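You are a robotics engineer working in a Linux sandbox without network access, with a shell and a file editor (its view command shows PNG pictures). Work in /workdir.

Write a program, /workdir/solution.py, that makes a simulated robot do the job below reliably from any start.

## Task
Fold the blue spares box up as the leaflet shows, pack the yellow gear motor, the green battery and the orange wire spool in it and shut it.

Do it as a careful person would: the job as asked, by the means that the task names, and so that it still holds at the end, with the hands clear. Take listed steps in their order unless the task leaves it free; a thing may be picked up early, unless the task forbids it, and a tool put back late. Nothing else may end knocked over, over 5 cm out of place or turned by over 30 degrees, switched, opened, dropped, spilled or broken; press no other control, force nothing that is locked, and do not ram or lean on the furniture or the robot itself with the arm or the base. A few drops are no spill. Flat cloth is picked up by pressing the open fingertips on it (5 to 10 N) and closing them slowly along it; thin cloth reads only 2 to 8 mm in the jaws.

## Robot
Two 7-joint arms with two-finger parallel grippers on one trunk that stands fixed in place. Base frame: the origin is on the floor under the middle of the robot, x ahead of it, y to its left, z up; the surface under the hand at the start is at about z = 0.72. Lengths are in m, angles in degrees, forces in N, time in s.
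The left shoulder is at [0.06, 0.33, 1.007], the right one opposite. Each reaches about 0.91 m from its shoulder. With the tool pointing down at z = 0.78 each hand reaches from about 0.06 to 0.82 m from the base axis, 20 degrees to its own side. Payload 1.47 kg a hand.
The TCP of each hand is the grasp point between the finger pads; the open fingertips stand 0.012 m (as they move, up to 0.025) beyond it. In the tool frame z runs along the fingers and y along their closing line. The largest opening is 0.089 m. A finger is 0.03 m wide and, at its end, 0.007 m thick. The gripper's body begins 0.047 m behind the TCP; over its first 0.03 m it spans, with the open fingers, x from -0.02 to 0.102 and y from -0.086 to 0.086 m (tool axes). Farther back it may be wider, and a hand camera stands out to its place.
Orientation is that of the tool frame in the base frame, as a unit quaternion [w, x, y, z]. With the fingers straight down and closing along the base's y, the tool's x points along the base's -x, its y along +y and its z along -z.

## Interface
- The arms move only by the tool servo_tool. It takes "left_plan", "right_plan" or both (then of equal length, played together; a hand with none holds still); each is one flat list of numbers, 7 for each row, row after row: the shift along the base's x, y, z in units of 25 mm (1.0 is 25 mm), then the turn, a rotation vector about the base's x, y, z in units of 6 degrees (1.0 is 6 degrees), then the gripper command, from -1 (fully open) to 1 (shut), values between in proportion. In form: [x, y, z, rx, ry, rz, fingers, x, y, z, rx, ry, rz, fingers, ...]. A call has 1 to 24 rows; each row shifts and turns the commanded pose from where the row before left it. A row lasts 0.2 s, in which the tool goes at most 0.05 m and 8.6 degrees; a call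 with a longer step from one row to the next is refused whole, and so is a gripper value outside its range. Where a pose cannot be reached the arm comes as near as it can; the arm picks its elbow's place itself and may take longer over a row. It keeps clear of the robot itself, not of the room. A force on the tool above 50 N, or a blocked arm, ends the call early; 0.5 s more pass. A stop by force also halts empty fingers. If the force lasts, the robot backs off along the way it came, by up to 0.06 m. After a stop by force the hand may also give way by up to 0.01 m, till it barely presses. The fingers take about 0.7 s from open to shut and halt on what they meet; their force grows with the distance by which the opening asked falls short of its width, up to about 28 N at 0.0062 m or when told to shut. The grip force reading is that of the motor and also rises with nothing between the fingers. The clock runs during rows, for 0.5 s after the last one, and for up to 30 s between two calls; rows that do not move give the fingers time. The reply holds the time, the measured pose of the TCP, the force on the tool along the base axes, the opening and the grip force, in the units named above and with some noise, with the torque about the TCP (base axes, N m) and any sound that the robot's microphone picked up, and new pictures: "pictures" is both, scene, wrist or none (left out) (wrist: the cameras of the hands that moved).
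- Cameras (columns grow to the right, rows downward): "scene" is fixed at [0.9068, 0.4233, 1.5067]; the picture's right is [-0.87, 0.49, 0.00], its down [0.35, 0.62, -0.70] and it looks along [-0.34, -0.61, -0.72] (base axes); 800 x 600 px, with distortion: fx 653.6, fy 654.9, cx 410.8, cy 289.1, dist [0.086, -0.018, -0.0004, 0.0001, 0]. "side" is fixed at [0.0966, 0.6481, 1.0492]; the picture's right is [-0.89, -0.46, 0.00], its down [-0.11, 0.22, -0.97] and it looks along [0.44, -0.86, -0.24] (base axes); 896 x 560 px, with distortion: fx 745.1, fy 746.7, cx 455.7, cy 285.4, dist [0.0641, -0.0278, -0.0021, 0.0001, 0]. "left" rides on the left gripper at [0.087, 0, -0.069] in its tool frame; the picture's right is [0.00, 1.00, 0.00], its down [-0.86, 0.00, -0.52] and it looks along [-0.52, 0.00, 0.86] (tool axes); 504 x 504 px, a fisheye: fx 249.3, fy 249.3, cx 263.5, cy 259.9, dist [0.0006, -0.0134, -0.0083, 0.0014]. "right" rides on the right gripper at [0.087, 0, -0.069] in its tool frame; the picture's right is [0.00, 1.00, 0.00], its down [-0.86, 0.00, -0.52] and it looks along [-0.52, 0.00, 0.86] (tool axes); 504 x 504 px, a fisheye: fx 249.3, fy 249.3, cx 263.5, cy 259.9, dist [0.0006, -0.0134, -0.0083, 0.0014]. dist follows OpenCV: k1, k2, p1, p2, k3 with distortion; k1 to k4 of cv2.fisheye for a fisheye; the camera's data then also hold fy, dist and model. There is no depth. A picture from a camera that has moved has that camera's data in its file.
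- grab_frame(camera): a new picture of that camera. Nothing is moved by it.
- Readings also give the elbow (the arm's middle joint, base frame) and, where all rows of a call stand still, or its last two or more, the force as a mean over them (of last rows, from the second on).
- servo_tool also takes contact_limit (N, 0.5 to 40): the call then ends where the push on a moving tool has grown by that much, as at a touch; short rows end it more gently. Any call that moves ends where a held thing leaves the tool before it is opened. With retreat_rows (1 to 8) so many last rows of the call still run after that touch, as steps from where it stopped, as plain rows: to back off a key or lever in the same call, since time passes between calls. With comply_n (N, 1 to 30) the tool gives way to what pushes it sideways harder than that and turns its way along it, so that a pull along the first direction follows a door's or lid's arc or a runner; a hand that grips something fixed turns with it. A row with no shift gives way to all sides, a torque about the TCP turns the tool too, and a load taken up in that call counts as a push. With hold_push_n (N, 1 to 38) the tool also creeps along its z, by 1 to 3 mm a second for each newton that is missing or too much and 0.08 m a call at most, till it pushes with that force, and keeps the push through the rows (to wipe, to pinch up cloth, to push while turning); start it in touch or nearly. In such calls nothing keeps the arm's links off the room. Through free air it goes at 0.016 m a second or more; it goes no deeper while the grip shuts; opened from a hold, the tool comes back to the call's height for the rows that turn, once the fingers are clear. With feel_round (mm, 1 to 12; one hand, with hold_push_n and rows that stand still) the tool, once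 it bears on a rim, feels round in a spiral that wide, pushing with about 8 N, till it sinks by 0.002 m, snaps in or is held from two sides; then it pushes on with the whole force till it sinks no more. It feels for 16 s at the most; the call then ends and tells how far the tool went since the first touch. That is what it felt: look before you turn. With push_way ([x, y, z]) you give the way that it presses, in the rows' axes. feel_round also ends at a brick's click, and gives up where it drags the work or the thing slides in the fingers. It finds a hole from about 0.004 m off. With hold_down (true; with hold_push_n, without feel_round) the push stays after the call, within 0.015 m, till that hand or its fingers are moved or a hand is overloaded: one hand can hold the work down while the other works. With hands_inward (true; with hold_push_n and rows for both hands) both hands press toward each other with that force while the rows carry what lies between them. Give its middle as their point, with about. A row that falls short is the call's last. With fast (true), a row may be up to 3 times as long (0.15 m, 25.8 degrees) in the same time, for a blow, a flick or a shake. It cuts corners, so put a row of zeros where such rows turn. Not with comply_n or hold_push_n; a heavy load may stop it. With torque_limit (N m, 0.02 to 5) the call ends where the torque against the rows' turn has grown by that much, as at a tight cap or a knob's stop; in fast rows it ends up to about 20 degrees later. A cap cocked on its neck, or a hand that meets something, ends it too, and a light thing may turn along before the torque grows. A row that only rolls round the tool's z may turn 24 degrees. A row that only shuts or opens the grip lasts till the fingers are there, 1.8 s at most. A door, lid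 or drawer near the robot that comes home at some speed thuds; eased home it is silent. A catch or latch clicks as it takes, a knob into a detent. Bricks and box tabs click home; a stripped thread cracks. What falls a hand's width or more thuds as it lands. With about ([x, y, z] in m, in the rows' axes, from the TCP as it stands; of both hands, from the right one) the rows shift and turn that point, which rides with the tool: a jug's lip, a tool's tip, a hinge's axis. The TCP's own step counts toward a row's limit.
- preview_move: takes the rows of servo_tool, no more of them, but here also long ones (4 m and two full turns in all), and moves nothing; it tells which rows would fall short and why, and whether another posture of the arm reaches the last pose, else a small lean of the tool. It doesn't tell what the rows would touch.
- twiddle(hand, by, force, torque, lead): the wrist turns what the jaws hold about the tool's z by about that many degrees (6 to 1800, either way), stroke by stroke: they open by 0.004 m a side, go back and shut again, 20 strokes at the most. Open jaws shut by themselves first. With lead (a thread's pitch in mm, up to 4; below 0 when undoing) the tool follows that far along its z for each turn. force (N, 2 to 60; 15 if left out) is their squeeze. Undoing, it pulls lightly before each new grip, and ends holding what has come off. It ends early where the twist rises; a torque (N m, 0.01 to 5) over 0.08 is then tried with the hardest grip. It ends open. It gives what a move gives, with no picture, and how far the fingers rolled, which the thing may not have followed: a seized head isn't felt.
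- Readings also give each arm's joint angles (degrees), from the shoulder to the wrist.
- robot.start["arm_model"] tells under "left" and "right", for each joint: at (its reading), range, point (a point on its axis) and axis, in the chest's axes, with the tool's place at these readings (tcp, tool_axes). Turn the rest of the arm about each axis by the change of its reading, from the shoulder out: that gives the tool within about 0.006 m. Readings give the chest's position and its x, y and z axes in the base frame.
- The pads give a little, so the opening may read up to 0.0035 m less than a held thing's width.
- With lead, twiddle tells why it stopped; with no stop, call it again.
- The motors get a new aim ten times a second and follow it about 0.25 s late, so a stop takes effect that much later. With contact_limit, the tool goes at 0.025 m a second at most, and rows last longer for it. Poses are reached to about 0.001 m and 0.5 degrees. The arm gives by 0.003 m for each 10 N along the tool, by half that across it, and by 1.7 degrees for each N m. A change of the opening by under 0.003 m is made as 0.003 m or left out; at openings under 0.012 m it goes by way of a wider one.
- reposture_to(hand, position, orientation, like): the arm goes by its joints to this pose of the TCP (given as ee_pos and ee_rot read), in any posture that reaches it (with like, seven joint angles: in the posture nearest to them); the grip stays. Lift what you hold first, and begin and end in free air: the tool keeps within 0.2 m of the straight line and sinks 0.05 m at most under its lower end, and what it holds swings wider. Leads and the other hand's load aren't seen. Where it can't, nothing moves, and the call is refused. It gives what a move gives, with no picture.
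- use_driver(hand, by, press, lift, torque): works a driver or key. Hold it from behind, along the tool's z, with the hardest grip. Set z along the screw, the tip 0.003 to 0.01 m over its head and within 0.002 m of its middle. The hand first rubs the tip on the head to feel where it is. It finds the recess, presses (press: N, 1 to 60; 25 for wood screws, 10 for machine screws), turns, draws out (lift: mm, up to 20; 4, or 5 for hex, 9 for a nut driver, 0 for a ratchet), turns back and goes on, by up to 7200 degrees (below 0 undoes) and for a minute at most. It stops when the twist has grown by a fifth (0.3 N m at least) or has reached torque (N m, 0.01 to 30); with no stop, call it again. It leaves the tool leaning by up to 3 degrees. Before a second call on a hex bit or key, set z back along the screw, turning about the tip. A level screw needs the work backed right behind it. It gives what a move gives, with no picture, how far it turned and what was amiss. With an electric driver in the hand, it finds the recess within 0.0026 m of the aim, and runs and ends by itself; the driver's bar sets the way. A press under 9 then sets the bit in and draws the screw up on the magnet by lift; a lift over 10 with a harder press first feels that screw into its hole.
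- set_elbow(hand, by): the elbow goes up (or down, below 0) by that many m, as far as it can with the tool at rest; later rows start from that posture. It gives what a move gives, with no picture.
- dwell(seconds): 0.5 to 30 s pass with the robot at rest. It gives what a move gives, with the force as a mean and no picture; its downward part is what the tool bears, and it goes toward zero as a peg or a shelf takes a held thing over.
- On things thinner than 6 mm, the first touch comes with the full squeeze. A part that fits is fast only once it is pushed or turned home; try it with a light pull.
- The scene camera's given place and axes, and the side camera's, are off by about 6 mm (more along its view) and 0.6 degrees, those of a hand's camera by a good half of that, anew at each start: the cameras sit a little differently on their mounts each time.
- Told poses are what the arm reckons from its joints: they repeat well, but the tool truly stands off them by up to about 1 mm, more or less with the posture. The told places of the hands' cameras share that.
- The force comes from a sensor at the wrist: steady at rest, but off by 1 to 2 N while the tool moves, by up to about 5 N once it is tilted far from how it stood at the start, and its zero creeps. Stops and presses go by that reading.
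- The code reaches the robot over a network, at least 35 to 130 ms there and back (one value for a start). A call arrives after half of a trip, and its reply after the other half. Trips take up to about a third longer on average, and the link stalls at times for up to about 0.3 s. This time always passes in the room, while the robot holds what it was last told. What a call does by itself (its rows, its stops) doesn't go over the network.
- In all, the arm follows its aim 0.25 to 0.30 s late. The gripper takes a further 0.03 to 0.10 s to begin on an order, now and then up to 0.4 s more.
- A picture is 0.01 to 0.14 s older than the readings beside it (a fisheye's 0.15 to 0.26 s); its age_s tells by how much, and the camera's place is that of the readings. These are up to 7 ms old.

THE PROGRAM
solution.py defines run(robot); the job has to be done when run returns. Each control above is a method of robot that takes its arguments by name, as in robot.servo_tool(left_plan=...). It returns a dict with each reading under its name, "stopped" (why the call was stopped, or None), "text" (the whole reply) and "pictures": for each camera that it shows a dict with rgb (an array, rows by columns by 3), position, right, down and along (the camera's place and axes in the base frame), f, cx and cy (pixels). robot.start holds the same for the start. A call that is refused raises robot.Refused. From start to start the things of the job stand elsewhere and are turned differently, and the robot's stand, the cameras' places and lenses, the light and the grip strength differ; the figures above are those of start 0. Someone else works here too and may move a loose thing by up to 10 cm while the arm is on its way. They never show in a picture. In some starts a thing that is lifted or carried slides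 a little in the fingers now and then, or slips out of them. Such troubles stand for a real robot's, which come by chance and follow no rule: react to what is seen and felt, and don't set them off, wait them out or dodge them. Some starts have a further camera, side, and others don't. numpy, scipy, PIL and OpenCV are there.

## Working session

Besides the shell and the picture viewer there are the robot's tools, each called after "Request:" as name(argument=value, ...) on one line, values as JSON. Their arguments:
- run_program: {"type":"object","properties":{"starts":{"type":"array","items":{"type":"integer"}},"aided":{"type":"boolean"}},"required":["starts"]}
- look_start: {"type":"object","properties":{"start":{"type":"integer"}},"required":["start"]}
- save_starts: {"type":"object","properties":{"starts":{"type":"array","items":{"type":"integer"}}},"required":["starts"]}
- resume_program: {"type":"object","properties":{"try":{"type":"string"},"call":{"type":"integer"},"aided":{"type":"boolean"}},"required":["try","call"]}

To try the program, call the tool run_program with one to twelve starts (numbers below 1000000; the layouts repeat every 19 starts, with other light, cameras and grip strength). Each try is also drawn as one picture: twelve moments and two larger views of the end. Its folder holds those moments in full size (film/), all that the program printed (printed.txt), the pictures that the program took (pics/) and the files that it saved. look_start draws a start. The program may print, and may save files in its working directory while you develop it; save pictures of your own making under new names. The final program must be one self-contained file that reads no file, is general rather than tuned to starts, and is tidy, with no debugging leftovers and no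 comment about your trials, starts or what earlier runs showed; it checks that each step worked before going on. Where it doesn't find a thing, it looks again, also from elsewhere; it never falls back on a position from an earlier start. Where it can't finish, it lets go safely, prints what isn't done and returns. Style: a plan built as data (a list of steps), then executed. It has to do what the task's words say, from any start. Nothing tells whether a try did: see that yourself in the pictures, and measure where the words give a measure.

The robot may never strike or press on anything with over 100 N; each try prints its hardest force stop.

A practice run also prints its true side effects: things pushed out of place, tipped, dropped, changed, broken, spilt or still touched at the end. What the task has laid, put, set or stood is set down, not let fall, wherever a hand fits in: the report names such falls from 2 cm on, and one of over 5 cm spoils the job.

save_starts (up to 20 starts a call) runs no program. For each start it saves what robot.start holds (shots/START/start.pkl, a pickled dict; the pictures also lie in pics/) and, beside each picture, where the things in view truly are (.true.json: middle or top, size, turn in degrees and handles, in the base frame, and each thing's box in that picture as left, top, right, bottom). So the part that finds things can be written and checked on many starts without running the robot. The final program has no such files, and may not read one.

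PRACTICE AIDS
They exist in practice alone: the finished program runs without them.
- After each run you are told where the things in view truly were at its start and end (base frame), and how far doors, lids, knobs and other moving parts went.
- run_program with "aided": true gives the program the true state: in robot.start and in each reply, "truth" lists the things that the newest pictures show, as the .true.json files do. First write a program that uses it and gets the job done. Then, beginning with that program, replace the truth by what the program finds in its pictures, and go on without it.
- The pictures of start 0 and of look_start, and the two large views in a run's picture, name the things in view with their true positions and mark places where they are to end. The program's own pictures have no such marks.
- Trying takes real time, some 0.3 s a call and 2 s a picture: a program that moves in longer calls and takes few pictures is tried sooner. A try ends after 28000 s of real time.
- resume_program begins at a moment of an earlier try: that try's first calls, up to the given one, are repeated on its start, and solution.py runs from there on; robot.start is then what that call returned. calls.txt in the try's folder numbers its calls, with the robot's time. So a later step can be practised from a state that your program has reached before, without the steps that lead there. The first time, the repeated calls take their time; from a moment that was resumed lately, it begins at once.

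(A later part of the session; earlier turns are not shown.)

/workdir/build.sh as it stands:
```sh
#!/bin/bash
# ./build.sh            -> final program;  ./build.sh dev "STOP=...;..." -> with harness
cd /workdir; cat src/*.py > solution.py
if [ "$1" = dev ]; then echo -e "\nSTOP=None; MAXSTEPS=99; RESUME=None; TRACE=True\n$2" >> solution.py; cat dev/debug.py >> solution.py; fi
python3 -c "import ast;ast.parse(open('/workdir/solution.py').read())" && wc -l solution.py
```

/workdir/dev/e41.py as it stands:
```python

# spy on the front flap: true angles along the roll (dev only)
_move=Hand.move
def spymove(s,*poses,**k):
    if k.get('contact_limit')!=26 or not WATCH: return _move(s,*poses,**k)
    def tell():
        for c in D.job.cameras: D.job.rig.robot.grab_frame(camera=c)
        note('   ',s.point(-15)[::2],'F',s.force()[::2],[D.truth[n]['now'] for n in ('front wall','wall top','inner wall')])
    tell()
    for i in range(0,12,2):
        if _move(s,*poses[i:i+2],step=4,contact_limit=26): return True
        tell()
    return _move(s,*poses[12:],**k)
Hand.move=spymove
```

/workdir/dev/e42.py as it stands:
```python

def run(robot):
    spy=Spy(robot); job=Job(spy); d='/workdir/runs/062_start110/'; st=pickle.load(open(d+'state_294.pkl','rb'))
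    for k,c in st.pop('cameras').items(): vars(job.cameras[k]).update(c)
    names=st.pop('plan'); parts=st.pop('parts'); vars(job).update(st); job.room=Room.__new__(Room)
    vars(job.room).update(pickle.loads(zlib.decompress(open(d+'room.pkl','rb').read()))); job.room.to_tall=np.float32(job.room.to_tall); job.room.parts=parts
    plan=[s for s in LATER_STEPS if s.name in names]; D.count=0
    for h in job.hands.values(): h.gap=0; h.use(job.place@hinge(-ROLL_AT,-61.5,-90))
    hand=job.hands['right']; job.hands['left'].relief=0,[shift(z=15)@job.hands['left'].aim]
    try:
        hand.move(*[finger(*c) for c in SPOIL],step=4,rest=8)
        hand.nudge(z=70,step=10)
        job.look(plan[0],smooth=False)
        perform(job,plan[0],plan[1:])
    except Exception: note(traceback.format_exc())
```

Request:
resume_program(try="062_start110", call=348, aided=true)

```text
start 110: the program ran to its end; ended at 676 s after 76 calls; force stops 0; side effects: none; picture: runs/067_start110/film.png
truly, at the start (base frame, m): blue spares box middle [0.517, 0.193, 0.721], turned 99.0 degrees; yellow gear motor middle [0.497, -0.051, 0.735], turned -41.0 degrees; blue spares box inside top [0.515, 0.193, 0.723], turned 99.0 degrees; green battery middle [0.561, -0.109, 0.733], turned -131.0 degrees; orange wire spool middle [0.626, -0.167, 0.738], turned -131.0 degrees; picking tray middle [0.562, -0.111, 0.724], turned -131.0 degrees; blue spares box back wall middle [0.436, 0.181, 0.721], turned to -0.0 degrees (shut 90.0, open 0.0); blue spares box lid middle [0.36, 0.169, 0.721], turned to -0.0 degrees (shut 90.0, open 0.0); blue spares box right back ear middle [0.421, 0.282, 0.721], turned to 0.0 degrees (shut 90.0, open 0.0); blue spares box right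 lid wing middle [0.343, 0.26, 0.721], turned to 0.0 degrees (shut 90.0, open 0.0); blue spares box left back ear middle [0.452, 0.08, 0.721], turned to 0.0 degrees (shut 90.0, open 0.0); blue spares box left lid wing middle [0.371, 0.078, 0.721], turned to 0.0 degrees (shut 90.0, open 0.0); blue spares box right side middle [0.502, 0.294, 0.721], turned to 0.0 degrees (shut 90.0, open 0.0); blue spares box lid flap middle [0.288, 0.159, 0.721], turned to -0.0 degrees (shut 90.0, open 0.0); blue spares box left side middle [0.532, 0.092, 0.721], turned to -0.0 degrees (shut 90.0, open 0.0); blue spares box front wall middle [0.599, 0.205, 0.721], turned to -0.0 degrees (shut 90.0, open 0.0)
truly, at the end (base frame, m): blue spares box middle [0.437, 0.196, 0.721], turned -5.0 degrees; yellow gear motor middle [0.497, -0.051, 0.735], turned -41.0 degrees; blue spares box inside top [0.437, 0.197, 0.723], turned -5.0 degrees; green battery middle [0.561, -0.109, 0.733], turned -131.0 degrees; orange wire spool middle [0.626, -0.167, 0.738], turned -131.0 degrees; picking tray middle [0.562, -0.111, 0.724], turned -131.0 degrees; blue spares box wall top middle [0.432, 0.137, 0.763], turned to 83.1 degrees (shut 90.0, open 0.0); blue spares box lid flap middle [0.457, 0.427, 0.722], turned to -0.0 degrees (shut 90.0, open 0.0); blue spares box front wall middle [0.432, 0.134, 0.742], turned to 89.3 degrees (shut 90.0, open 0.0); blue spares box inner wall middle [0.432, 0.141, 0.743], turned to 95.9 degrees (shut 90.0, open 0.0); blue spares box right front ear middle [0.487, 0.133, 0.742], turned to 89.5 degrees (shut 90.0, open 0.0); blue spares box left front ear middle [0.377, 0.142, 0.742], turned to 89.5 degrees (shut 90.0, open 0.0); blue spares box left lid wing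 middle [0.36, 0.365, 0.722], turned to 0.0 degrees (shut 90.0, open 0.0); blue spares box lid middle [0.451, 0.354, 0.722], turned to -0.0 degrees (shut 90.0, open 0.0); blue spares box right side middle [0.518, 0.189, 0.742], turned to 90.6 degrees (shut 90.0, open 0.0); blue spares box left side middle [0.356, 0.203, 0.742], turned to 90.6 degrees (shut 90.0, open 0.0)
truly, parts that move: blue spares box back wall turns from 90 (shut) to 0 (open) degrees: -0 at the start, -0 to 0.4 on the way, 0 at the end; blue spares box lid turns from 90 (shut) to 0 (open) degrees: -0 at the start, -0.1 to -0 on the way, -0 at the end; blue spares box right back ear turns from 90 (shut) to 0 (open) degrees: 0 at the start, 0 to 95.6 on the way, 95.5 at the end; blue spares box right lid wing turns from 90 (shut) to 0 (open) degrees: 0 at the start, 0 to 0.3 on the way, 0.3 at the end; blue spares box left back ear turns from 90 (shut) to 0 (open) degrees: 0 at the start, 0 to 96.5 on the way, 96.4 at the end; blue spares box left lid wing turns from 90 (shut) to 0 (open) degrees: 0 at the start, 0 to 0 on the way, 0 at the end; blue spares box right side turns from 90 (shut) to 0 (open) degrees: 0 at the start, 0 to 90.7 on the way, 90.6 at the end; blue spares box lid flap turns from 90 (shut) to 0 (open) degrees: -0 at the start, -0 to -0 on the way, -0 at the end
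```

```bash
cd /workdir; d=$(ls -d runs/*_start110 | tail -1); cut -c1-230 $d/log.txt; awk '$3=="r"' $d/trace.txt | cut -c1-100 | tail -n 24
```

```text
  11   596   look [437.3 197.3 720.   -5.9] err[ 0.3  0.2  0.  -0.2] [582   2] RS 90/90 RFE 91/88 RBE 89/96? LS 90/90? LFE 92/91 LBE 89/96? FW 36/37 WT 34/35 IW -0/1
  11   596 STEP roll the front wall over and lock it
  14   604   over left [131   0] [  1  10   0 123  20  70 120]
  21   615   crew right   merit [0.6] [ 0.4 -0.4 -0.9]  hold F [ 1.1 -0.9 36.3]
  28   623     [97.3 18.7] F [0.1 0.2] [36.6, 35.0, 1.0]
  32   626     [44.7 23.5] F [ 0.6 -0.1] [40.2, 35.5, 1.0]
  36   628     [29.8 30.2] F [ 0.9 -0.2] [49.7, 40.2, 1.6]
  40   630     [21.  34.8] F [2.9 0.6] [62.4, 36.6, 1.5]
  44   632     [12.6 36. ] F [3.8 2. ] [75.1, 35.4, 1.5]
  48   633     [ 3.9 35.6] F [2.9 0.9] [87.8, 35.4, 1.5]
  52   635     [-0.3 52.7] F [1.7 0.9] [84.6, 35.8, 1.4]
  66   662    >> heard: click, click
  76   676   look [437.2 196.1 720.   -5.1] err[ 0.1  0.3  0.  -0.2] [593   2] RS 90/91 RFE 91/90 RBE 89/96? LS 90/91 LFE 92/90 LBE 89/96? FW 88/89 WT 85/83 IW 95/96
24 620.5 r 3 c-[97.4  0.2 56.2] c+[127.4   0.1  56.8] F[0.1 0.1 0.2] g0.0 
25 622.7 r 8 c-[97.3  0.1 18.7] c+[127.3  -0.   19.3] F[0.1 0.  0.2] g0.0 
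29 626.5 r 15 c-[44.7 -0.  23.5] c+[74.7 -0.2 24.1] F[ 0.6 -0.  -0.1] g0.0 
33 628.5 r 6 c-[29.8  0.8 30.2] c+[59.8  0.6 30.8] F[ 0.9 -0.6 -0.2] g0.0 
37 630.1 r 4 c-[21.   1.2 34.8] c+[51.   1.1 35.4] F[ 2.9 -0.4  0.6] g0.0 
41 631.8 r 4 c-[12.6  1.5 36. ] c+[42.6  1.2 36.6] F[ 3.8 -0.2  2. ] g0.0 
45 633.4 r 4 c-[ 3.9  1.4 35.6] c+[33.9  1.1 36.2] F[2.9 0.4 0.9] g0.0 
49 635.2 r 5 c-[-0.3  1.1 52.7] c+[29.7  0.9 53.3] F[ 1.7 -0.2  0.9] g0.0 
53 640.8 r 24 c-[-60.4   0.2  41.5] c+[-30.4   0.1  42.1] F[ 1.4 -0.2  3.8] g0.0 
54 643.6 r 11 c-[-56.4  -0.4   8.6] c+[-26.4  -0.5   9. ] F[-2.  -0.3  3.5] g0.0 
55 645.0 r 4 c-[-53.8  -0.7   7.2] c+[-23.8  -0.7   7.8] F[-4.2  0.3  1.4] g0.0 
56 646.4 r 4 c-[-51.6  -0.9   7.4] c+[-21.6  -0.8   7.8] F[-5.2  0.1  1. ] g0.0 
57 647.8 r 4 c-[-50.9  -0.9   8. ] c+[-20.9  -0.9   8.2] F[-8.3  1.4 -0.4] g0.0 
58 649.2 r 4 c-[-50.   -0.9   8.8] c+[-20.   -0.8   8.8] F[-12.3   1.   -1. ] g0.0 
59 650.6 r 4 c-[-49.1  -1.3   9.5] c+[-19.1  -1.2   9.5] F[-15.9   2.3  -1. ] g0.0 
60 652.0 r 4 c-[-47.9  -1.4  10.4] c+[-17.9  -1.3  10.2] F[-17.6   2.4  -0.9] g0.0 
61 653.6 r 5 c-[-45.6  -1.4  10.8] c+[-15.6  -1.3  10.6] F[-17.7   1.9   1.1] g0.0 
62 655.2 r 5 c-[-43.7  -1.3  11.4] c+[-13.7  -1.2  11. ] F[-18.7   2.2   1.9] g0.0 
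63 656.6 r 4 c-[-40.9  -1.4  11.6] c+[-10.9  -1.2  11.2] F[-19.    2.7   1.9] g0.0 
64 658.0 r 4 c-[-37.4  -1.9  11.5] c+[-7.4 -1.7 11.3] F[-17.7   2.    2.1] g0.0 
65 659.4 r 4 c-[-35.6  -1.8  11.2] c+[-5.6 -1.6 11. ] F[-21.3   2.9   0.6] g0.0 
66 661.6 r 8 c-[-36.2  -2.2   2.3] c+[-6.2 -2.   2.3] F[-12.5  -1.9  14.9] g0.0 
67 662.8 r 3 c-[391.8 175.6 722.2] c+[388.6 145.8 722.8] F[-2.2 -4.6  9.4] g0.0 
68 664.4 r 5 c-[391.7 175.6 831.9] c+[388.5 145.8 832.5] F[0.  0.2 0.2] g0.0 
```

```bash
cd /workdir && ./build.sh dev "WATCH=True; SPOIL=[(38, 60), (30, 56), (24, 54)]" && cat dev/e41.py dev/e42.py >> solution.py && sed -i 's/hand.move(\*\[finger(\*c) for c in SPOIL\],step=4,rest=8)/[hand.move(finger(*c),step=4,rest=3) for c in SPOIL]; job.rig.wait(3); hand.nudge(60,0,15,step=10)/' solution.py && tail -8 solution.py
```

```text
1653 solution.py
    for h in job.hands.values(): h.gap=0; h.use(job.place@hinge(-ROLL_AT,-61.5,-90))
    hand=job.hands['right']; job.hands['left'].relief=0,[shift(z=15)@job.hands['left'].aim]
    try:
        [hand.move(finger(*c),step=4,rest=3) for c in SPOIL]; job.rig.wait(3); hand.nudge(60,0,15,step=10)
        hand.nudge(z=70,step=10)
        job.look(plan[0],smooth=False)
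        perform(job,plan[0],plan[1:])
    except Exception: note(traceback.format_exc())
```

Request:
resume_program(try="062_start110", call=348, aided=true)

```text
start 110: the program ran to its end; ended at 682 s after 81 calls; force stops 0; side effects: none; picture: runs/068_start110/film.png
truly, at the start (base frame, m): blue spares box middle [0.517, 0.193, 0.721], turned 99.0 degrees; yellow gear motor middle [0.497, -0.051, 0.735], turned -41.0 degrees; blue spares box inside top [0.515, 0.193, 0.723], turned 99.0 degrees; green battery middle [0.561, -0.109, 0.733], turned -131.0 degrees; orange wire spool middle [0.626, -0.167, 0.738], turned -131.0 degrees; picking tray middle [0.562, -0.111, 0.724], turned -131.0 degrees; blue spares box back wall middle [0.436, 0.181, 0.721], turned to -0.0 degrees (shut 90.0, open 0.0); blue spares box lid middle [0.36, 0.169, 0.721], turned to -0.0 degrees (shut 90.0, open 0.0); blue spares box right back ear middle [0.421, 0.282, 0.721], turned to 0.0 degrees (shut 90.0, open 0.0); blue spares box right lid wing middle [0.343, 0.26, 0.721], turned to 0.0 degrees (shut 90.0, open 0.0); blue spares box left back ear middle [0.452, 0.08, 0.721], turned to 0.0 degrees (shut 90.0, open 0.0); blue spares box left lid wing middle [0.371, 0.078, 0.721], turned to 0.0 degrees (shut 90.0, open 0.0); blue spares box right side middle [0.502, 0.294, 0.721], turned to 0.0 degrees (shut 90.0, open 0.0); blue spares box lid flap middle [0.288, 0.159, 0.721], turned to -0.0 degrees (shut 90.0, open 0.0); blue spares box left side middle [0.532, 0.092, 0.721], turned to -0.0 degrees (shut 90.0, open 0.0); blue spares box front wall middle [0.599, 0.205, 0.721], turned to -0.0 degrees (shut 90.0, open 0.0)
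truly, at the end (base frame, m): blue spares box middle [0.437, 0.195, 0.721], turned -5.0 degrees; yellow gear motor middle [0.497, -0.051, 0.735], turned -41.0 degrees; blue spares box inside top [0.438, 0.197, 0.723], turned -5.0 degrees; green battery middle [0.561, -0.109, 0.733], turned -131.0 degrees; orange wire spool middle [0.626, -0.167, 0.738], turned -131.0 degrees; picking tray middle [0.562, -0.111, 0.724], turned -131.0 degrees; blue spares box lid flap middle [0.457, 0.426, 0.722], turned to -0.0 degrees (shut 90.0, open 0.0); blue spares box wall top middle [0.433, 0.137, 0.763], turned to 83.2 degrees (shut 90.0, open 0.0); blue spares box front wall middle [0.432, 0.134, 0.742], turned to 89.3 degrees (shut 90.0, open 0.0); blue spares box inner wall middle [0.433, 0.141, 0.743], turned to 95.8 degrees (shut 90.0, open 0.0); blue spares box right front ear middle [0.488, 0.132, 0.742], turned to 89.5 degrees (shut 90.0, open 0.0); blue spares box left front ear middle [0.377, 0.142, 0.742], turned to 89.5 degrees (shut 90.0, open 0.0); blue spares box left lid wing middle [0.359, 0.364, 0.722], turned to 0.0 degrees (shut 90.0, open 0.0); blue spares box lid middle [0.451, 0.354, 0.722], turned to -0.0 degrees (shut 90.0, open 0.0); blue spares box right lid wing middle [0.542, 0.349, 0.722], turned to 0.3 degrees (shut 90.0, open 0.0); blue spares box right side middle [0.519, 0.189, 0.742], turned to 90.3 degrees (shut 90.0, open 0.0)
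truly, parts that move: blue spares box back wall turns from 90 (shut) to 0 (open) degrees: -0 at the start, -0 to 0.4 on the way, 0 at the end; blue spares box lid turns from 90 (shut) to 0 (open) degrees: -0 at the start, -0.2 to -0 on the way, -0 at the end; blue spares box right back ear turns from 90 (shut) to 0 (open) degrees: 0 at the start, 0 to 95.6 on the way, 95.5 at the end; blue spares box right lid wing turns from 90 (shut) to 0 (open) degrees: 0 at the start, 0 to 0.3 on the way, 0.3 at the end; blue spares box left back ear turns from 90 (shut) to 0 (open) degrees: 0 at the start, 0 to 96.5 on the way, 96.4 at the end; blue spares box left lid wing turns from 90 (shut) to 0 (open) degrees: 0 at the start, 0 to 0 on the way, 0 at the end; blue spares box right side turns from 90 (shut) to 0 (open) degrees: 0 at the start, 0 to 90.4 on the way, 90.3 at the end; blue spares box lid flap turns from 90 (shut) to 0 (open) degrees: -0 at the start, -0 to -0 on the way, -0 at the end
```

```bash
cd /workdir; d=$(ls -d runs/*_start110 | tail -1); echo $d; cut -c1-230 $d/log.txt; awk '$3=="r"' $d/trace.txt | cut -c1-100 | tail -n 24
```

```text
runs/068_start110
  14   600   look [437.9 196.4 720.   -5.9] err[ 0.2 -0.8  0.   0.1] [655   1] RS 90/90 RFE 91/87 RBE 89/96? LS 90/90? LFE 92/91 LBE 89/96? FW 19/16 WT 0/36 IW 37/1
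  14   600 STEP roll the front wall over and lock it
  17   608   over left [133   0] [ -1  11   4 123  19  69 120]
  24   619   crew right   merit [0.6] [ 0.4 -0.4 -0.9]  hold F [ 0.2 -0.6 35.8]
  31   627     [97.1  6.3] F [ 0.1 -0.1] [16.4, 35.8, 1.1]
  35   630     [59.8 15.1] F [ 0.5 -0.7] [21.4, 41.8, 2.0]
  39   632     [41.5 28.5] F [ 1.3 -0.4] [32.4, 49.5, 3.9]
  43   634     [28.2 37. ] F [9.1 6.1] [47.0, 51.7, 1.5]
  47   636     [15.3 37.2] F [4.6 3.1] [69.5, 36.3, 1.4]
  51   637     [ 3.8 36. ] F [3.  0.7] [86.4, 36.1, 1.3]
  55   639     [ 0.1 51. ] F [ 1.7 -0.3] [84.1, 36.0, 1.3]
  70   667    >> heard: click, click
  81   682   look [437.5 196.  720.   -4.9] err[ 0.2  0.7  0.  -0.3] [589   1] RS 90/90 RFE 91/90 RBE 89/96? LS 90/90 LFE 92/90 LBE 89/96? FW 88/89 WT 85/83 IW 95/96
32 630.0 r 11 c-[59.8  0.2 15.1] c+[89.8  0.3 15.9] F[ 0.5 -0.  -0.7] g0.0 
36 632.0 r 6 c-[41.5  0.2 28.5] c+[71.5  0.2 29.3] F[ 1.3  0.8 -0.4] g0.0 
40 633.9 r 5 c-[28.2  0.3 37. ] c+[58.2  0.3 38. ] F[ 9.1 -1.9  6.1] g0.0 
44 635.5 r 4 c-[15.3  1.4 37.2] c+[45.3  1.4 38. ] F[4.6 0.7 3.1] g0.0 
48 637.1 r 4 c-[ 3.8  0.6 36. ] c+[33.8  0.7 36.8] F[3.  0.6 0.7] g0.0 
52 638.9 r 5 c-[ 0.1 -0.3 51. ] c+[30.1 -0.2 51.8] F[ 1.7 -0.2 -0.3] g0.0 
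56 644.6 r 24 c-[-61.    0.   41.2] c+[-31.   0.  42.] F[ 1.4 -0.5  3.6] g0.0 
57 647.4 r 11 c-[-57.3  -0.1   9. ] c+[-27.3  -0.    9.6] F[-2.1  0.1  3.6] g0.0 
58 648.8 r 4 c-[-54.7  -0.1   7.6] c+[-24.7   0.    8.1] F[-3.9  1.2  1.5] g0.0 
59 650.2 r 4 c-[-52.5  -0.6   8.1] c+[-22.5  -0.5   8.6] F[-5.   1.1  1. ] g0.0 
60 651.5 r 4 c-[-51.9  -0.8   8.9] c+[-21.9  -0.6   9.1] F[-8.5  1.7 -0.2] g0.0 
61 653.0 r 4 c-[-51.1  -1.3   9.6] c+[-21.1  -1.1   9.8] F[-12.2   2.2  -0.7] g0.0 
62 654.3 r 4 c-[-50.5  -1.5  10.1] c+[-20.5  -1.3   9.9] F[-16.    3.   -0.7] g0.0 
63 655.7 r 4 c-[-49.2  -1.8  10.8] c+[-19.2  -1.5  10.6] F[-17.3   3.1  -0.3] g0.0 
64 657.3 r 5 c-[-47.6  -1.7  11.2] c+[-17.6  -1.4  10.8] F[-20.9   3.5  -0.9] g0.0 
65 658.9 r 5 c-[-45.3  -1.9  13. ] c+[-15.3  -1.6  12.6] F[-19.4   1.7   2.8] g0.0 
66 660.3 r 4 c-[-43.1  -1.9  13.3] c+[-13.1  -1.5  12.9] F[-20.7   2.5   2.1] g0.0 
67 661.7 r 4 c-[-41.   -1.7  13.4] c+[-11.   -1.4  13. ] F[-21.5   2.2   2.6] g0.0 
68 663.1 r 4 c-[-37.1  -1.7  12.7] c+[-7.1 -1.4 12.5] F[-22.1   2.8   2.8] g0.0 
69 664.5 r 4 c-[-36.2  -1.6  12.9] c+[-6.2 -1.2 12.7] F[-26.6   3.9   0. ] g0.0 
70 666.7 r 8 c-[-37.3  -2.1   2.4] c+[-7.3 -1.7  2.2] F[-18.7  -0.4  13.7] g0.0 
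71 668.1 r 4 c-[392.7 173.9 722.4] c+[389.7 144.  723. ] F[-2.4 -5.9 12.1] g0.0 
72 669.7 r 5 c-[391.8 173.5 822.8] c+[388.8 143.7 823.6] F[ 0.   0.1 -0.4] g0.0 
76 677.4 r 2 c-[392.2 173.6 829.7] c+[389.1 143.7 830.5] F[ 0.1  0.  -0.3] g0.0 
```

```bash
cd /workdir && ls && wc -l src/*.py && cat build.sh && ./build.sh dev "" && python3 dev/smoke.py 0 2>&1 | tail -20
```

```text
build.sh
dev
final_062.py
last.sh
pics
runs
shots
solution.py
src
src_055
src_057
src_058
src_061
src_062
start0
tmp.png
tools_sum.py
   84 src/a_geometry.py
   79 src/b_blank.py
  305 src/c_vision.py
  170 src/d_arms.py
  159 src/e_choosing.py
  232 src/f_job.py
  277 src/g_folding.py
  146 src/h_packing.py
   89 src/i_plan.py
 1541 total
#!/bin/bash
# ./build.sh            -> final program;  ./build.sh dev "STOP=...;..." -> with harness
cd /workdir; cat src/*.py > solution.py
if [ "$1" = dev ]; then echo -e "\nSTOP=None; MAXSTEPS=99; RESUME=None; TRACE=True\n$2" >> solution.py; cat dev/debug.py >> solution.py; fi
python3 -c "import ast;ast.parse(open('/workdir/solution.py').read())" && wc -l solution.py
1653 solution.py
ok 1837 calls, 20 kinds of trouble
```

```bash
cd /workdir && ./build.sh && cp -r src src_069 && cp solution.py final_069.py && grep -n "#" solution.py | head -80 && grep -n -i "open(\|truth\|pickle\|\.save\|imwrite" solution.py
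```

```text
1541 solution.py
22:# ---------------------------------------------------------------- geometry
87:# ---------------------------------------------------------------- the box
103:# The flat blank, with the origin under the middle of its base and y toward the lid. For each panel:
104:# the panel that it hangs on, a point on its crease, the bearing in which it lies from there, and its outline.
166:# ---------------------------------------------------------------- seeing
170:OWN_HAND = 400    # the row of a hand camera's picture from which the gripper fills it
471:# ---------------------------------------------------------------- the arms
475:RIGHT_LIMIT = -480    # no arm goes farther to the right, where a wall may stand
480:# Balls (x, y, z, radius) that cover a shut hand, in its own frame.
528:        self.relief = None    # the opening and the poses by which the hand lets go of what it holds
641:# ---------------------------------------------------------------- choosing hands and places
643:FAIR = 0.45    # the merit from which a step is done where the box stands
653:    way: list                                    # poses that the working hand passes
654:    hold: tuple = None                           # x, y and force with which the other hand holds the box down
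655:    assist: list = None                          # poses that the other hand passes toward the end
656:    folds: dict = field(default_factory=dict)    # for each crease, the angle that it should keep and how far it may fall short
657:    meanwhile: dict = field(default_factory=dict)  # angles that other creases take while the step is done
658:    clicks: int = 0                              # how many tabs have to click home
659:    may_flip: bool = True                        # whether the working hand may have its camera on the other side
660:    part: str = None                             # what the working hand has to fetch
800:# ---------------------------------------------------------------- the job
1032:# ---------------------------------------------------------------- folding
1309:# ---------------------------------------------------------------- packing and shutting
1455:# ---------------------------------------------------------------- the plan
```

Request:
run_program(starts=[119,120,121,122,123,124,125,126,127,128,129,130], aided=false)

```text
start 119: the program ran to its end; ended at 1290 s after 754 calls; force stops 0; side effects: none; picture: runs/069_start119/film.png
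truly, at the start (base frame, m): blue spares box middle [0.508, 0.16, 0.721], turned -107.0 degrees; yellow gear motor middle [0.516, -0.081, 0.735], turned -12.0 degrees; blue spares box inside top [0.51, 0.16, 0.723], turned -107.0 degrees; green battery middle [0.6, -0.1, 0.733], turned -102.0 degrees; orange wire spool middle [0.685, -0.118, 0.738], turned -102.0 degrees; blue spares box left side middle [0.538, 0.258, 0.721], turned to 0.0 degrees (shut 90.0, open 0.0); blue spares box left front ear middle [0.457, 0.282, 0.721], turned to -0.0 degrees (shut 90.0, open 0.0); blue spares box front wall middle [0.429, 0.184, 0.721], turned to -0.0 degrees (shut 90.0, open 0.0); blue spares box wall top middle [0.406, 0.191, 0.721], turned to -0.0 degrees (shut 90.0, open 0.0); blue spares box inner wall middle [0.384, 0.198, 0.721], turned to 0.0 degrees (shut 90.0, open 0.0); blue spares box left back ear middle [0.616, 0.234, 0.721], turned to 0.0 degrees (shut 90.0, open 0.0); blue spares box back wall middle [0.587, 0.136, 0.721], turned to -0.0 degrees (shut 90.0, open 0.0); blue spares box right side middle [0.478, 0.062, 0.721], turned to 0.0 degrees (shut 90.0, open 0.0); blue spares box right front ear middle [0.398, 0.087, 0.721], turned to -0.0 degrees (shut 90.0, open 0.0); blue spares box right back ear middle [0.557, 0.039, 0.721], turned to 0.0 degrees (shut 90.0, open 0.0); blue spares box left lid wing middle [0.69, 0.201, 0.721], turned to 0.0 degrees (shut 90.0, open 0.0)
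truly, at the end (base frame, m): blue spares box middle [0.598, 0.078, 0.721], turned 29.0 degrees; yellow gear motor middle [0.556, 0.057, 0.734], turned 29.0 degrees; blue spares box inside top [0.598, 0.079, 0.723], turned 29.0 degrees; green battery middle [0.643, 0.106, 0.732], turned -61.0 degrees; orange wire spool middle [0.598, 0.08, 0.737], turned -100.0 degrees; picking tray middle [0.602, -0.101, 0.724], turned -102.0 degrees; blue spares box left front ear middle [0.578, 0.0, 0.742], turned to 89.5 degrees (shut 90.0, open 0.0); blue spares box left side middle [0.527, 0.038, 0.742], turned to 90.4 degrees (shut 90.0, open 0.0); blue spares box left lid wing middle [0.529, 0.045, 0.744], turned to 92.1 degrees (shut 90.0, open 0.0); blue spares box wall top middle [0.627, 0.027, 0.763], turned to 82.8 degrees (shut 90.0, open 0.0); blue spares box front wall middle [0.628, 0.024, 0.742], turned to 89.3 degrees (shut 90.0, open 0.0); blue spares box inner wall middle [0.625, 0.03, 0.743], turned to 96.1 degrees (shut 90.0, open 0.0); blue spares box lid flap middle [0.623, 0.034, 0.74], turned to 83.7 degrees (shut 90.0, open 0.0); blue spares box left back ear middle [0.52, 0.099, 0.742], turned to 92.4 degrees (shut 90.0, open 0.0); blue spares box lid middle [0.595, 0.084, 0.759], turned to 95.8 degrees (shut 90.0, open 0.0); blue spares box back wall middle [0.568, 0.132, 0.742], turned to 87.5 degrees (shut 90.0, open 0.0)
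truly, parts that move: blue spares box left side turns from 90 (shut) to 0 (open) degrees: 0 at the start, 0 to 154.4 on the way, 90.4 at the end; blue spares box left front ear turns from 90 (shut) to 0 (open) degrees: -0 at the start, -58.5 to 152.6 on the way, 89.5 at the end; blue spares box front wall turns from 90 (shut) to 0 (open) degrees: -0 at the start, -0 to 91.2 on the way, 89.3 at the end; blue spares box wall top turns from 90 (shut) to 0 (open) degrees: -0 at the start, -0.8 to 98.5 on the way, 82.8 at the end; blue spares box inner wall turns from 90 (shut) to 0 (open) degrees: 0 at the start, -0.5 to 108 on the way, 96.1 at the end; blue spares box left back ear turns from 90 (shut) to 0 (open) degrees: 0 at the start, -58.4 to 163.1 on the way, 92.4 at the end; blue spares box back wall turns from 90 (shut) to 0 (open) degrees: -0 at the start, -0.2 to 91.1 on the way, 87.5 at the end; blue spares box right side turns from 90 (shut) to 0 (open) degrees: 0 at the start, 0 to 156.3 on the way, 90.4 at the end

start 120: the program ran to its end; ended at 1406 s after 780 calls; force stops 0; side effects: none; picture: runs/069_start120/film.png
truly, at the start (base frame, m): blue spares box middle [0.527, 0.143, 0.721], turned -60.0 degrees; yellow gear motor middle [0.677, -0.087, 0.735], turned -113.0 degrees; blue spares box inside top [0.528, 0.144, 0.723], turned -60.0 degrees; green battery middle [0.642, -0.166, 0.733], turned 157.0 degrees; orange wire spool middle [0.609, -0.246, 0.738], turned 157.0 degrees; blue spares box front wall middle [0.456, 0.101, 0.721], turned to -0.0 degrees (shut 90.0, open 0.0); blue spares box wall top middle [0.435, 0.089, 0.721], turned to -0.0 degrees (shut 90.0, open 0.0); blue spares box inner wall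 middle [0.415, 0.078, 0.721], turned to 0.0 degrees (shut 90.0, open 0.0); blue spares box left front ear middle [0.403, 0.189, 0.721], turned to -0.0 degrees (shut 90.0, open 0.0); blue spares box left side middle [0.476, 0.231, 0.721], turned to 0.0 degrees (shut 90.0, open 0.0); blue spares box right front ear middle [0.505, 0.012, 0.721], turned to -0.0 degrees (shut 90.0, open 0.0); blue spares box right side middle [0.578, 0.054, 0.721], turned to 0.0 degrees (shut 90.0, open 0.0); blue spares box back wall middle [0.598, 0.184, 0.721], turned to -0.0 degrees (shut 90.0, open 0.0); blue spares box left back ear middle [0.546, 0.272, 0.721], turned to 0.0 degrees (shut 90.0, open 0.0); blue spares box right back ear middle [0.649, 0.095, 0.721], turned to 0.0 degrees (shut 90.0, open 0.0); picking tray middle [0.641, -0.168, 0.724], turned 157.0 degrees
truly, at the end (base frame, m): blue spares box middle [0.45, 0.138, 0.721], turned -179.0 degrees; yellow gear motor middle [0.498, 0.137, 0.734], turned 1.0 degrees; blue spares box inside top [0.45, 0.136, 0.723], turned -179.0 degrees; green battery middle [0.399, 0.133, 0.732], turned -89.0 degrees; orange wire spool middle [0.45, 0.135, 0.737], turned -171.0 degrees; blue spares box wall top middle [0.449, 0.196, 0.763], turned to 82.6 degrees (shut 90.0, open 0.0); blue spares box front wall middle [0.449, 0.2, 0.742], turned to 89.3 degrees (shut 90.0, open 0.0); blue spares box right front ear middle [0.394, 0.195, 0.742], turned to 89.5 degrees (shut 90.0, open 0.0); blue spares box inner wall middle [0.449, 0.193, 0.743], turned to 96.3 degrees (shut 90.0, open 0.0); blue spares box lid flap middle [0.449, 0.188, 0.74], turned to 83.5 degrees (shut 90.0, open 0.0); blue spares box left front ear middle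 [0.505, 0.197, 0.742], turned to 89.5 degrees (shut 90.0, open 0.0); picking tray middle [0.641, -0.168, 0.724], turned 157.0 degrees; blue spares box lid middle [0.45, 0.131, 0.759], turned to 96.0 degrees (shut 90.0, open 0.0); blue spares box right side middle [0.369, 0.137, 0.742], turned to 90.1 degrees (shut 90.0, open 0.0); blue spares box right lid wing middle [0.374, 0.131, 0.744], turned to 94.2 degrees (shut 90.0, open 0.0); blue spares box left side middle [0.531, 0.139, 0.742], turned to 90.3 degrees (shut 90.0, open 0.0)
truly, parts that move: blue spares box front wall turns from 90 (shut) to 0 (open) degrees: -0 at the start, -0 to 90.8 on the way, 89.3 at the end; blue spares box wall top turns from 90 (shut) to 0 (open) degrees: -0 at the start, -0.8 to 98.6 on the way, 82.6 at the end; blue spares box inner wall turns from 90 (shut) to 0 (open) degrees: 0 at the start, -0.5 to 108.6 on the way, 96.3 at the end; blue spares box left front ear turns from 90 (shut) to 0 (open) degrees: -0 at the start, -54.4 to 150.4 on the way, 89.5 at the end; blue spares box left side turns from 90 (shut) to 0 (open) degrees: 0 at the start, 0 to 153.2 on the way, 90.3 at the end; blue spares box right front ear turns from 90 (shut) to 0 (open) degrees: -0 at the start, -42.6 to 150.5 on the way, 89.5 at the end; blue spares box right side turns from 90 (shut) to 0 (open) degrees: 0 at the start, 0 to 150.1 on the way, 90.1 at the end; blue spares box back wall turns from 90 (shut) to 0 (open) degrees: -0 at the start, -0.1 to 90.9 on the way, 87.3 at the end

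start 121: the program ran to its end; ended at 1277 s after 760 calls; force stops 0; side effects: none; picture: runs/069_start121/film.png
truly, at the start (base frame, m): blue spares box middle [0.462, 0.052, 0.721], turned 26.0 degrees; yellow gear motor middle [0.567, -0.241, 0.735], turned 160.0 degrees; blue spares box inside top [0.461, 0.054, 0.723], turned 26.0 degrees; green battery middle [0.487, -0.21, 0.733], turned 70.0 degrees; orange wire spool middle [0.405, -0.18, 0.738], turned 70.0 degrees; blue spares box right side middle [0.554, 0.097, 0.721], turned to 0.0 degrees (shut 90.0, open 0.0); blue spares box back wall middle [0.426, 0.126, 0.721], turned to -0.0 degrees (shut 90.0, open 0.0); blue spares box front wall middle [0.497, -0.022, 0.721], turned to -0.0 degrees (shut 90.0, open 0.0); blue spares box right back ear middle [0.518, 0.17, 0.721], turned to 0.0 degrees (shut 90.0, open 0.0); blue spares box right front ear middle [0.59, 0.021, 0.721], turned to -0.0 degrees (shut 90.0, open 0.0); blue spares box wall top middle [0.508, -0.043, 0.721], turned to -0.0 degrees (shut 90.0, open 0.0); blue spares box inner wall middle [0.518, -0.065, 0.721], turned to 0.0 degrees (shut 90.0, open 0.0); blue spares box left side middle [0.37, 0.008, 0.721], turned to 0.0 degrees (shut 90.0, open 0.0); blue spares box lid middle [0.393, 0.196, 0.721], turned to -0.0 degrees (shut 90.0, open 0.0); blue spares box left back ear middle [0.335, 0.082, 0.721], turned to 0.0 degrees (shut 90.0, open 0.0); blue spares box right lid wing middle [0.475, 0.238, 0.721], turned to 0.0 degrees (shut 90.0, open 0.0)
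truly, at the end (base frame, m): blue spares box middle [0.59, 0.048, 0.721], turned 13.0 degrees; yellow gear motor middle [0.542, 0.038, 0.734], turned -168.0 degrees; blue spares box inside top [0.59, 0.05, 0.723], turned 13.0 degrees; green battery middle [0.64, 0.059, 0.732], turned 102.0 degrees; orange wire spool middle [0.589, 0.048, 0.737], turned 82.0 degrees; picking tray middle [0.485, -0.209, 0.724], turned 70.0 degrees; blue spares box left front ear middle [0.549, -0.021, 0.742], turned to 89.5 degrees (shut 90.0, open 0.0); blue spares box wall top middle [0.603, -0.009, 0.763], turned to 83.3 degrees (shut 90.0, open 0.0); blue spares box left side middle [0.511, 0.03, 0.742], turned to 90.5 degrees (shut 90.0, open 0.0); blue spares box left lid wing middle [0.514, 0.037, 0.744], turned to 92.2 degrees (shut 90.0, open 0.0); blue spares box front wall middle [0.604, -0.012, 0.742], turned to 89.3 degrees (shut 90.0, open 0.0); blue spares box inner wall middle [0.602, -0.005, 0.743], turned to 95.6 degrees (shut 90.0, open 0.0); blue spares box lid flap middle [0.601, -0.001, 0.74], turned to 83.5 degrees (shut 90.0, open 0.0); blue spares box lid middle [0.589, 0.055, 0.759], turned to 95.9 degrees (shut 90.0, open 0.0); blue spares box right front ear middle [0.657, 0.003, 0.742], turned to 89.5 degrees (shut 90.0, open 0.0); blue spares box left back ear middle [0.521, 0.092, 0.742], turned to 91.5 degrees (shut 90.0, open 0.0)
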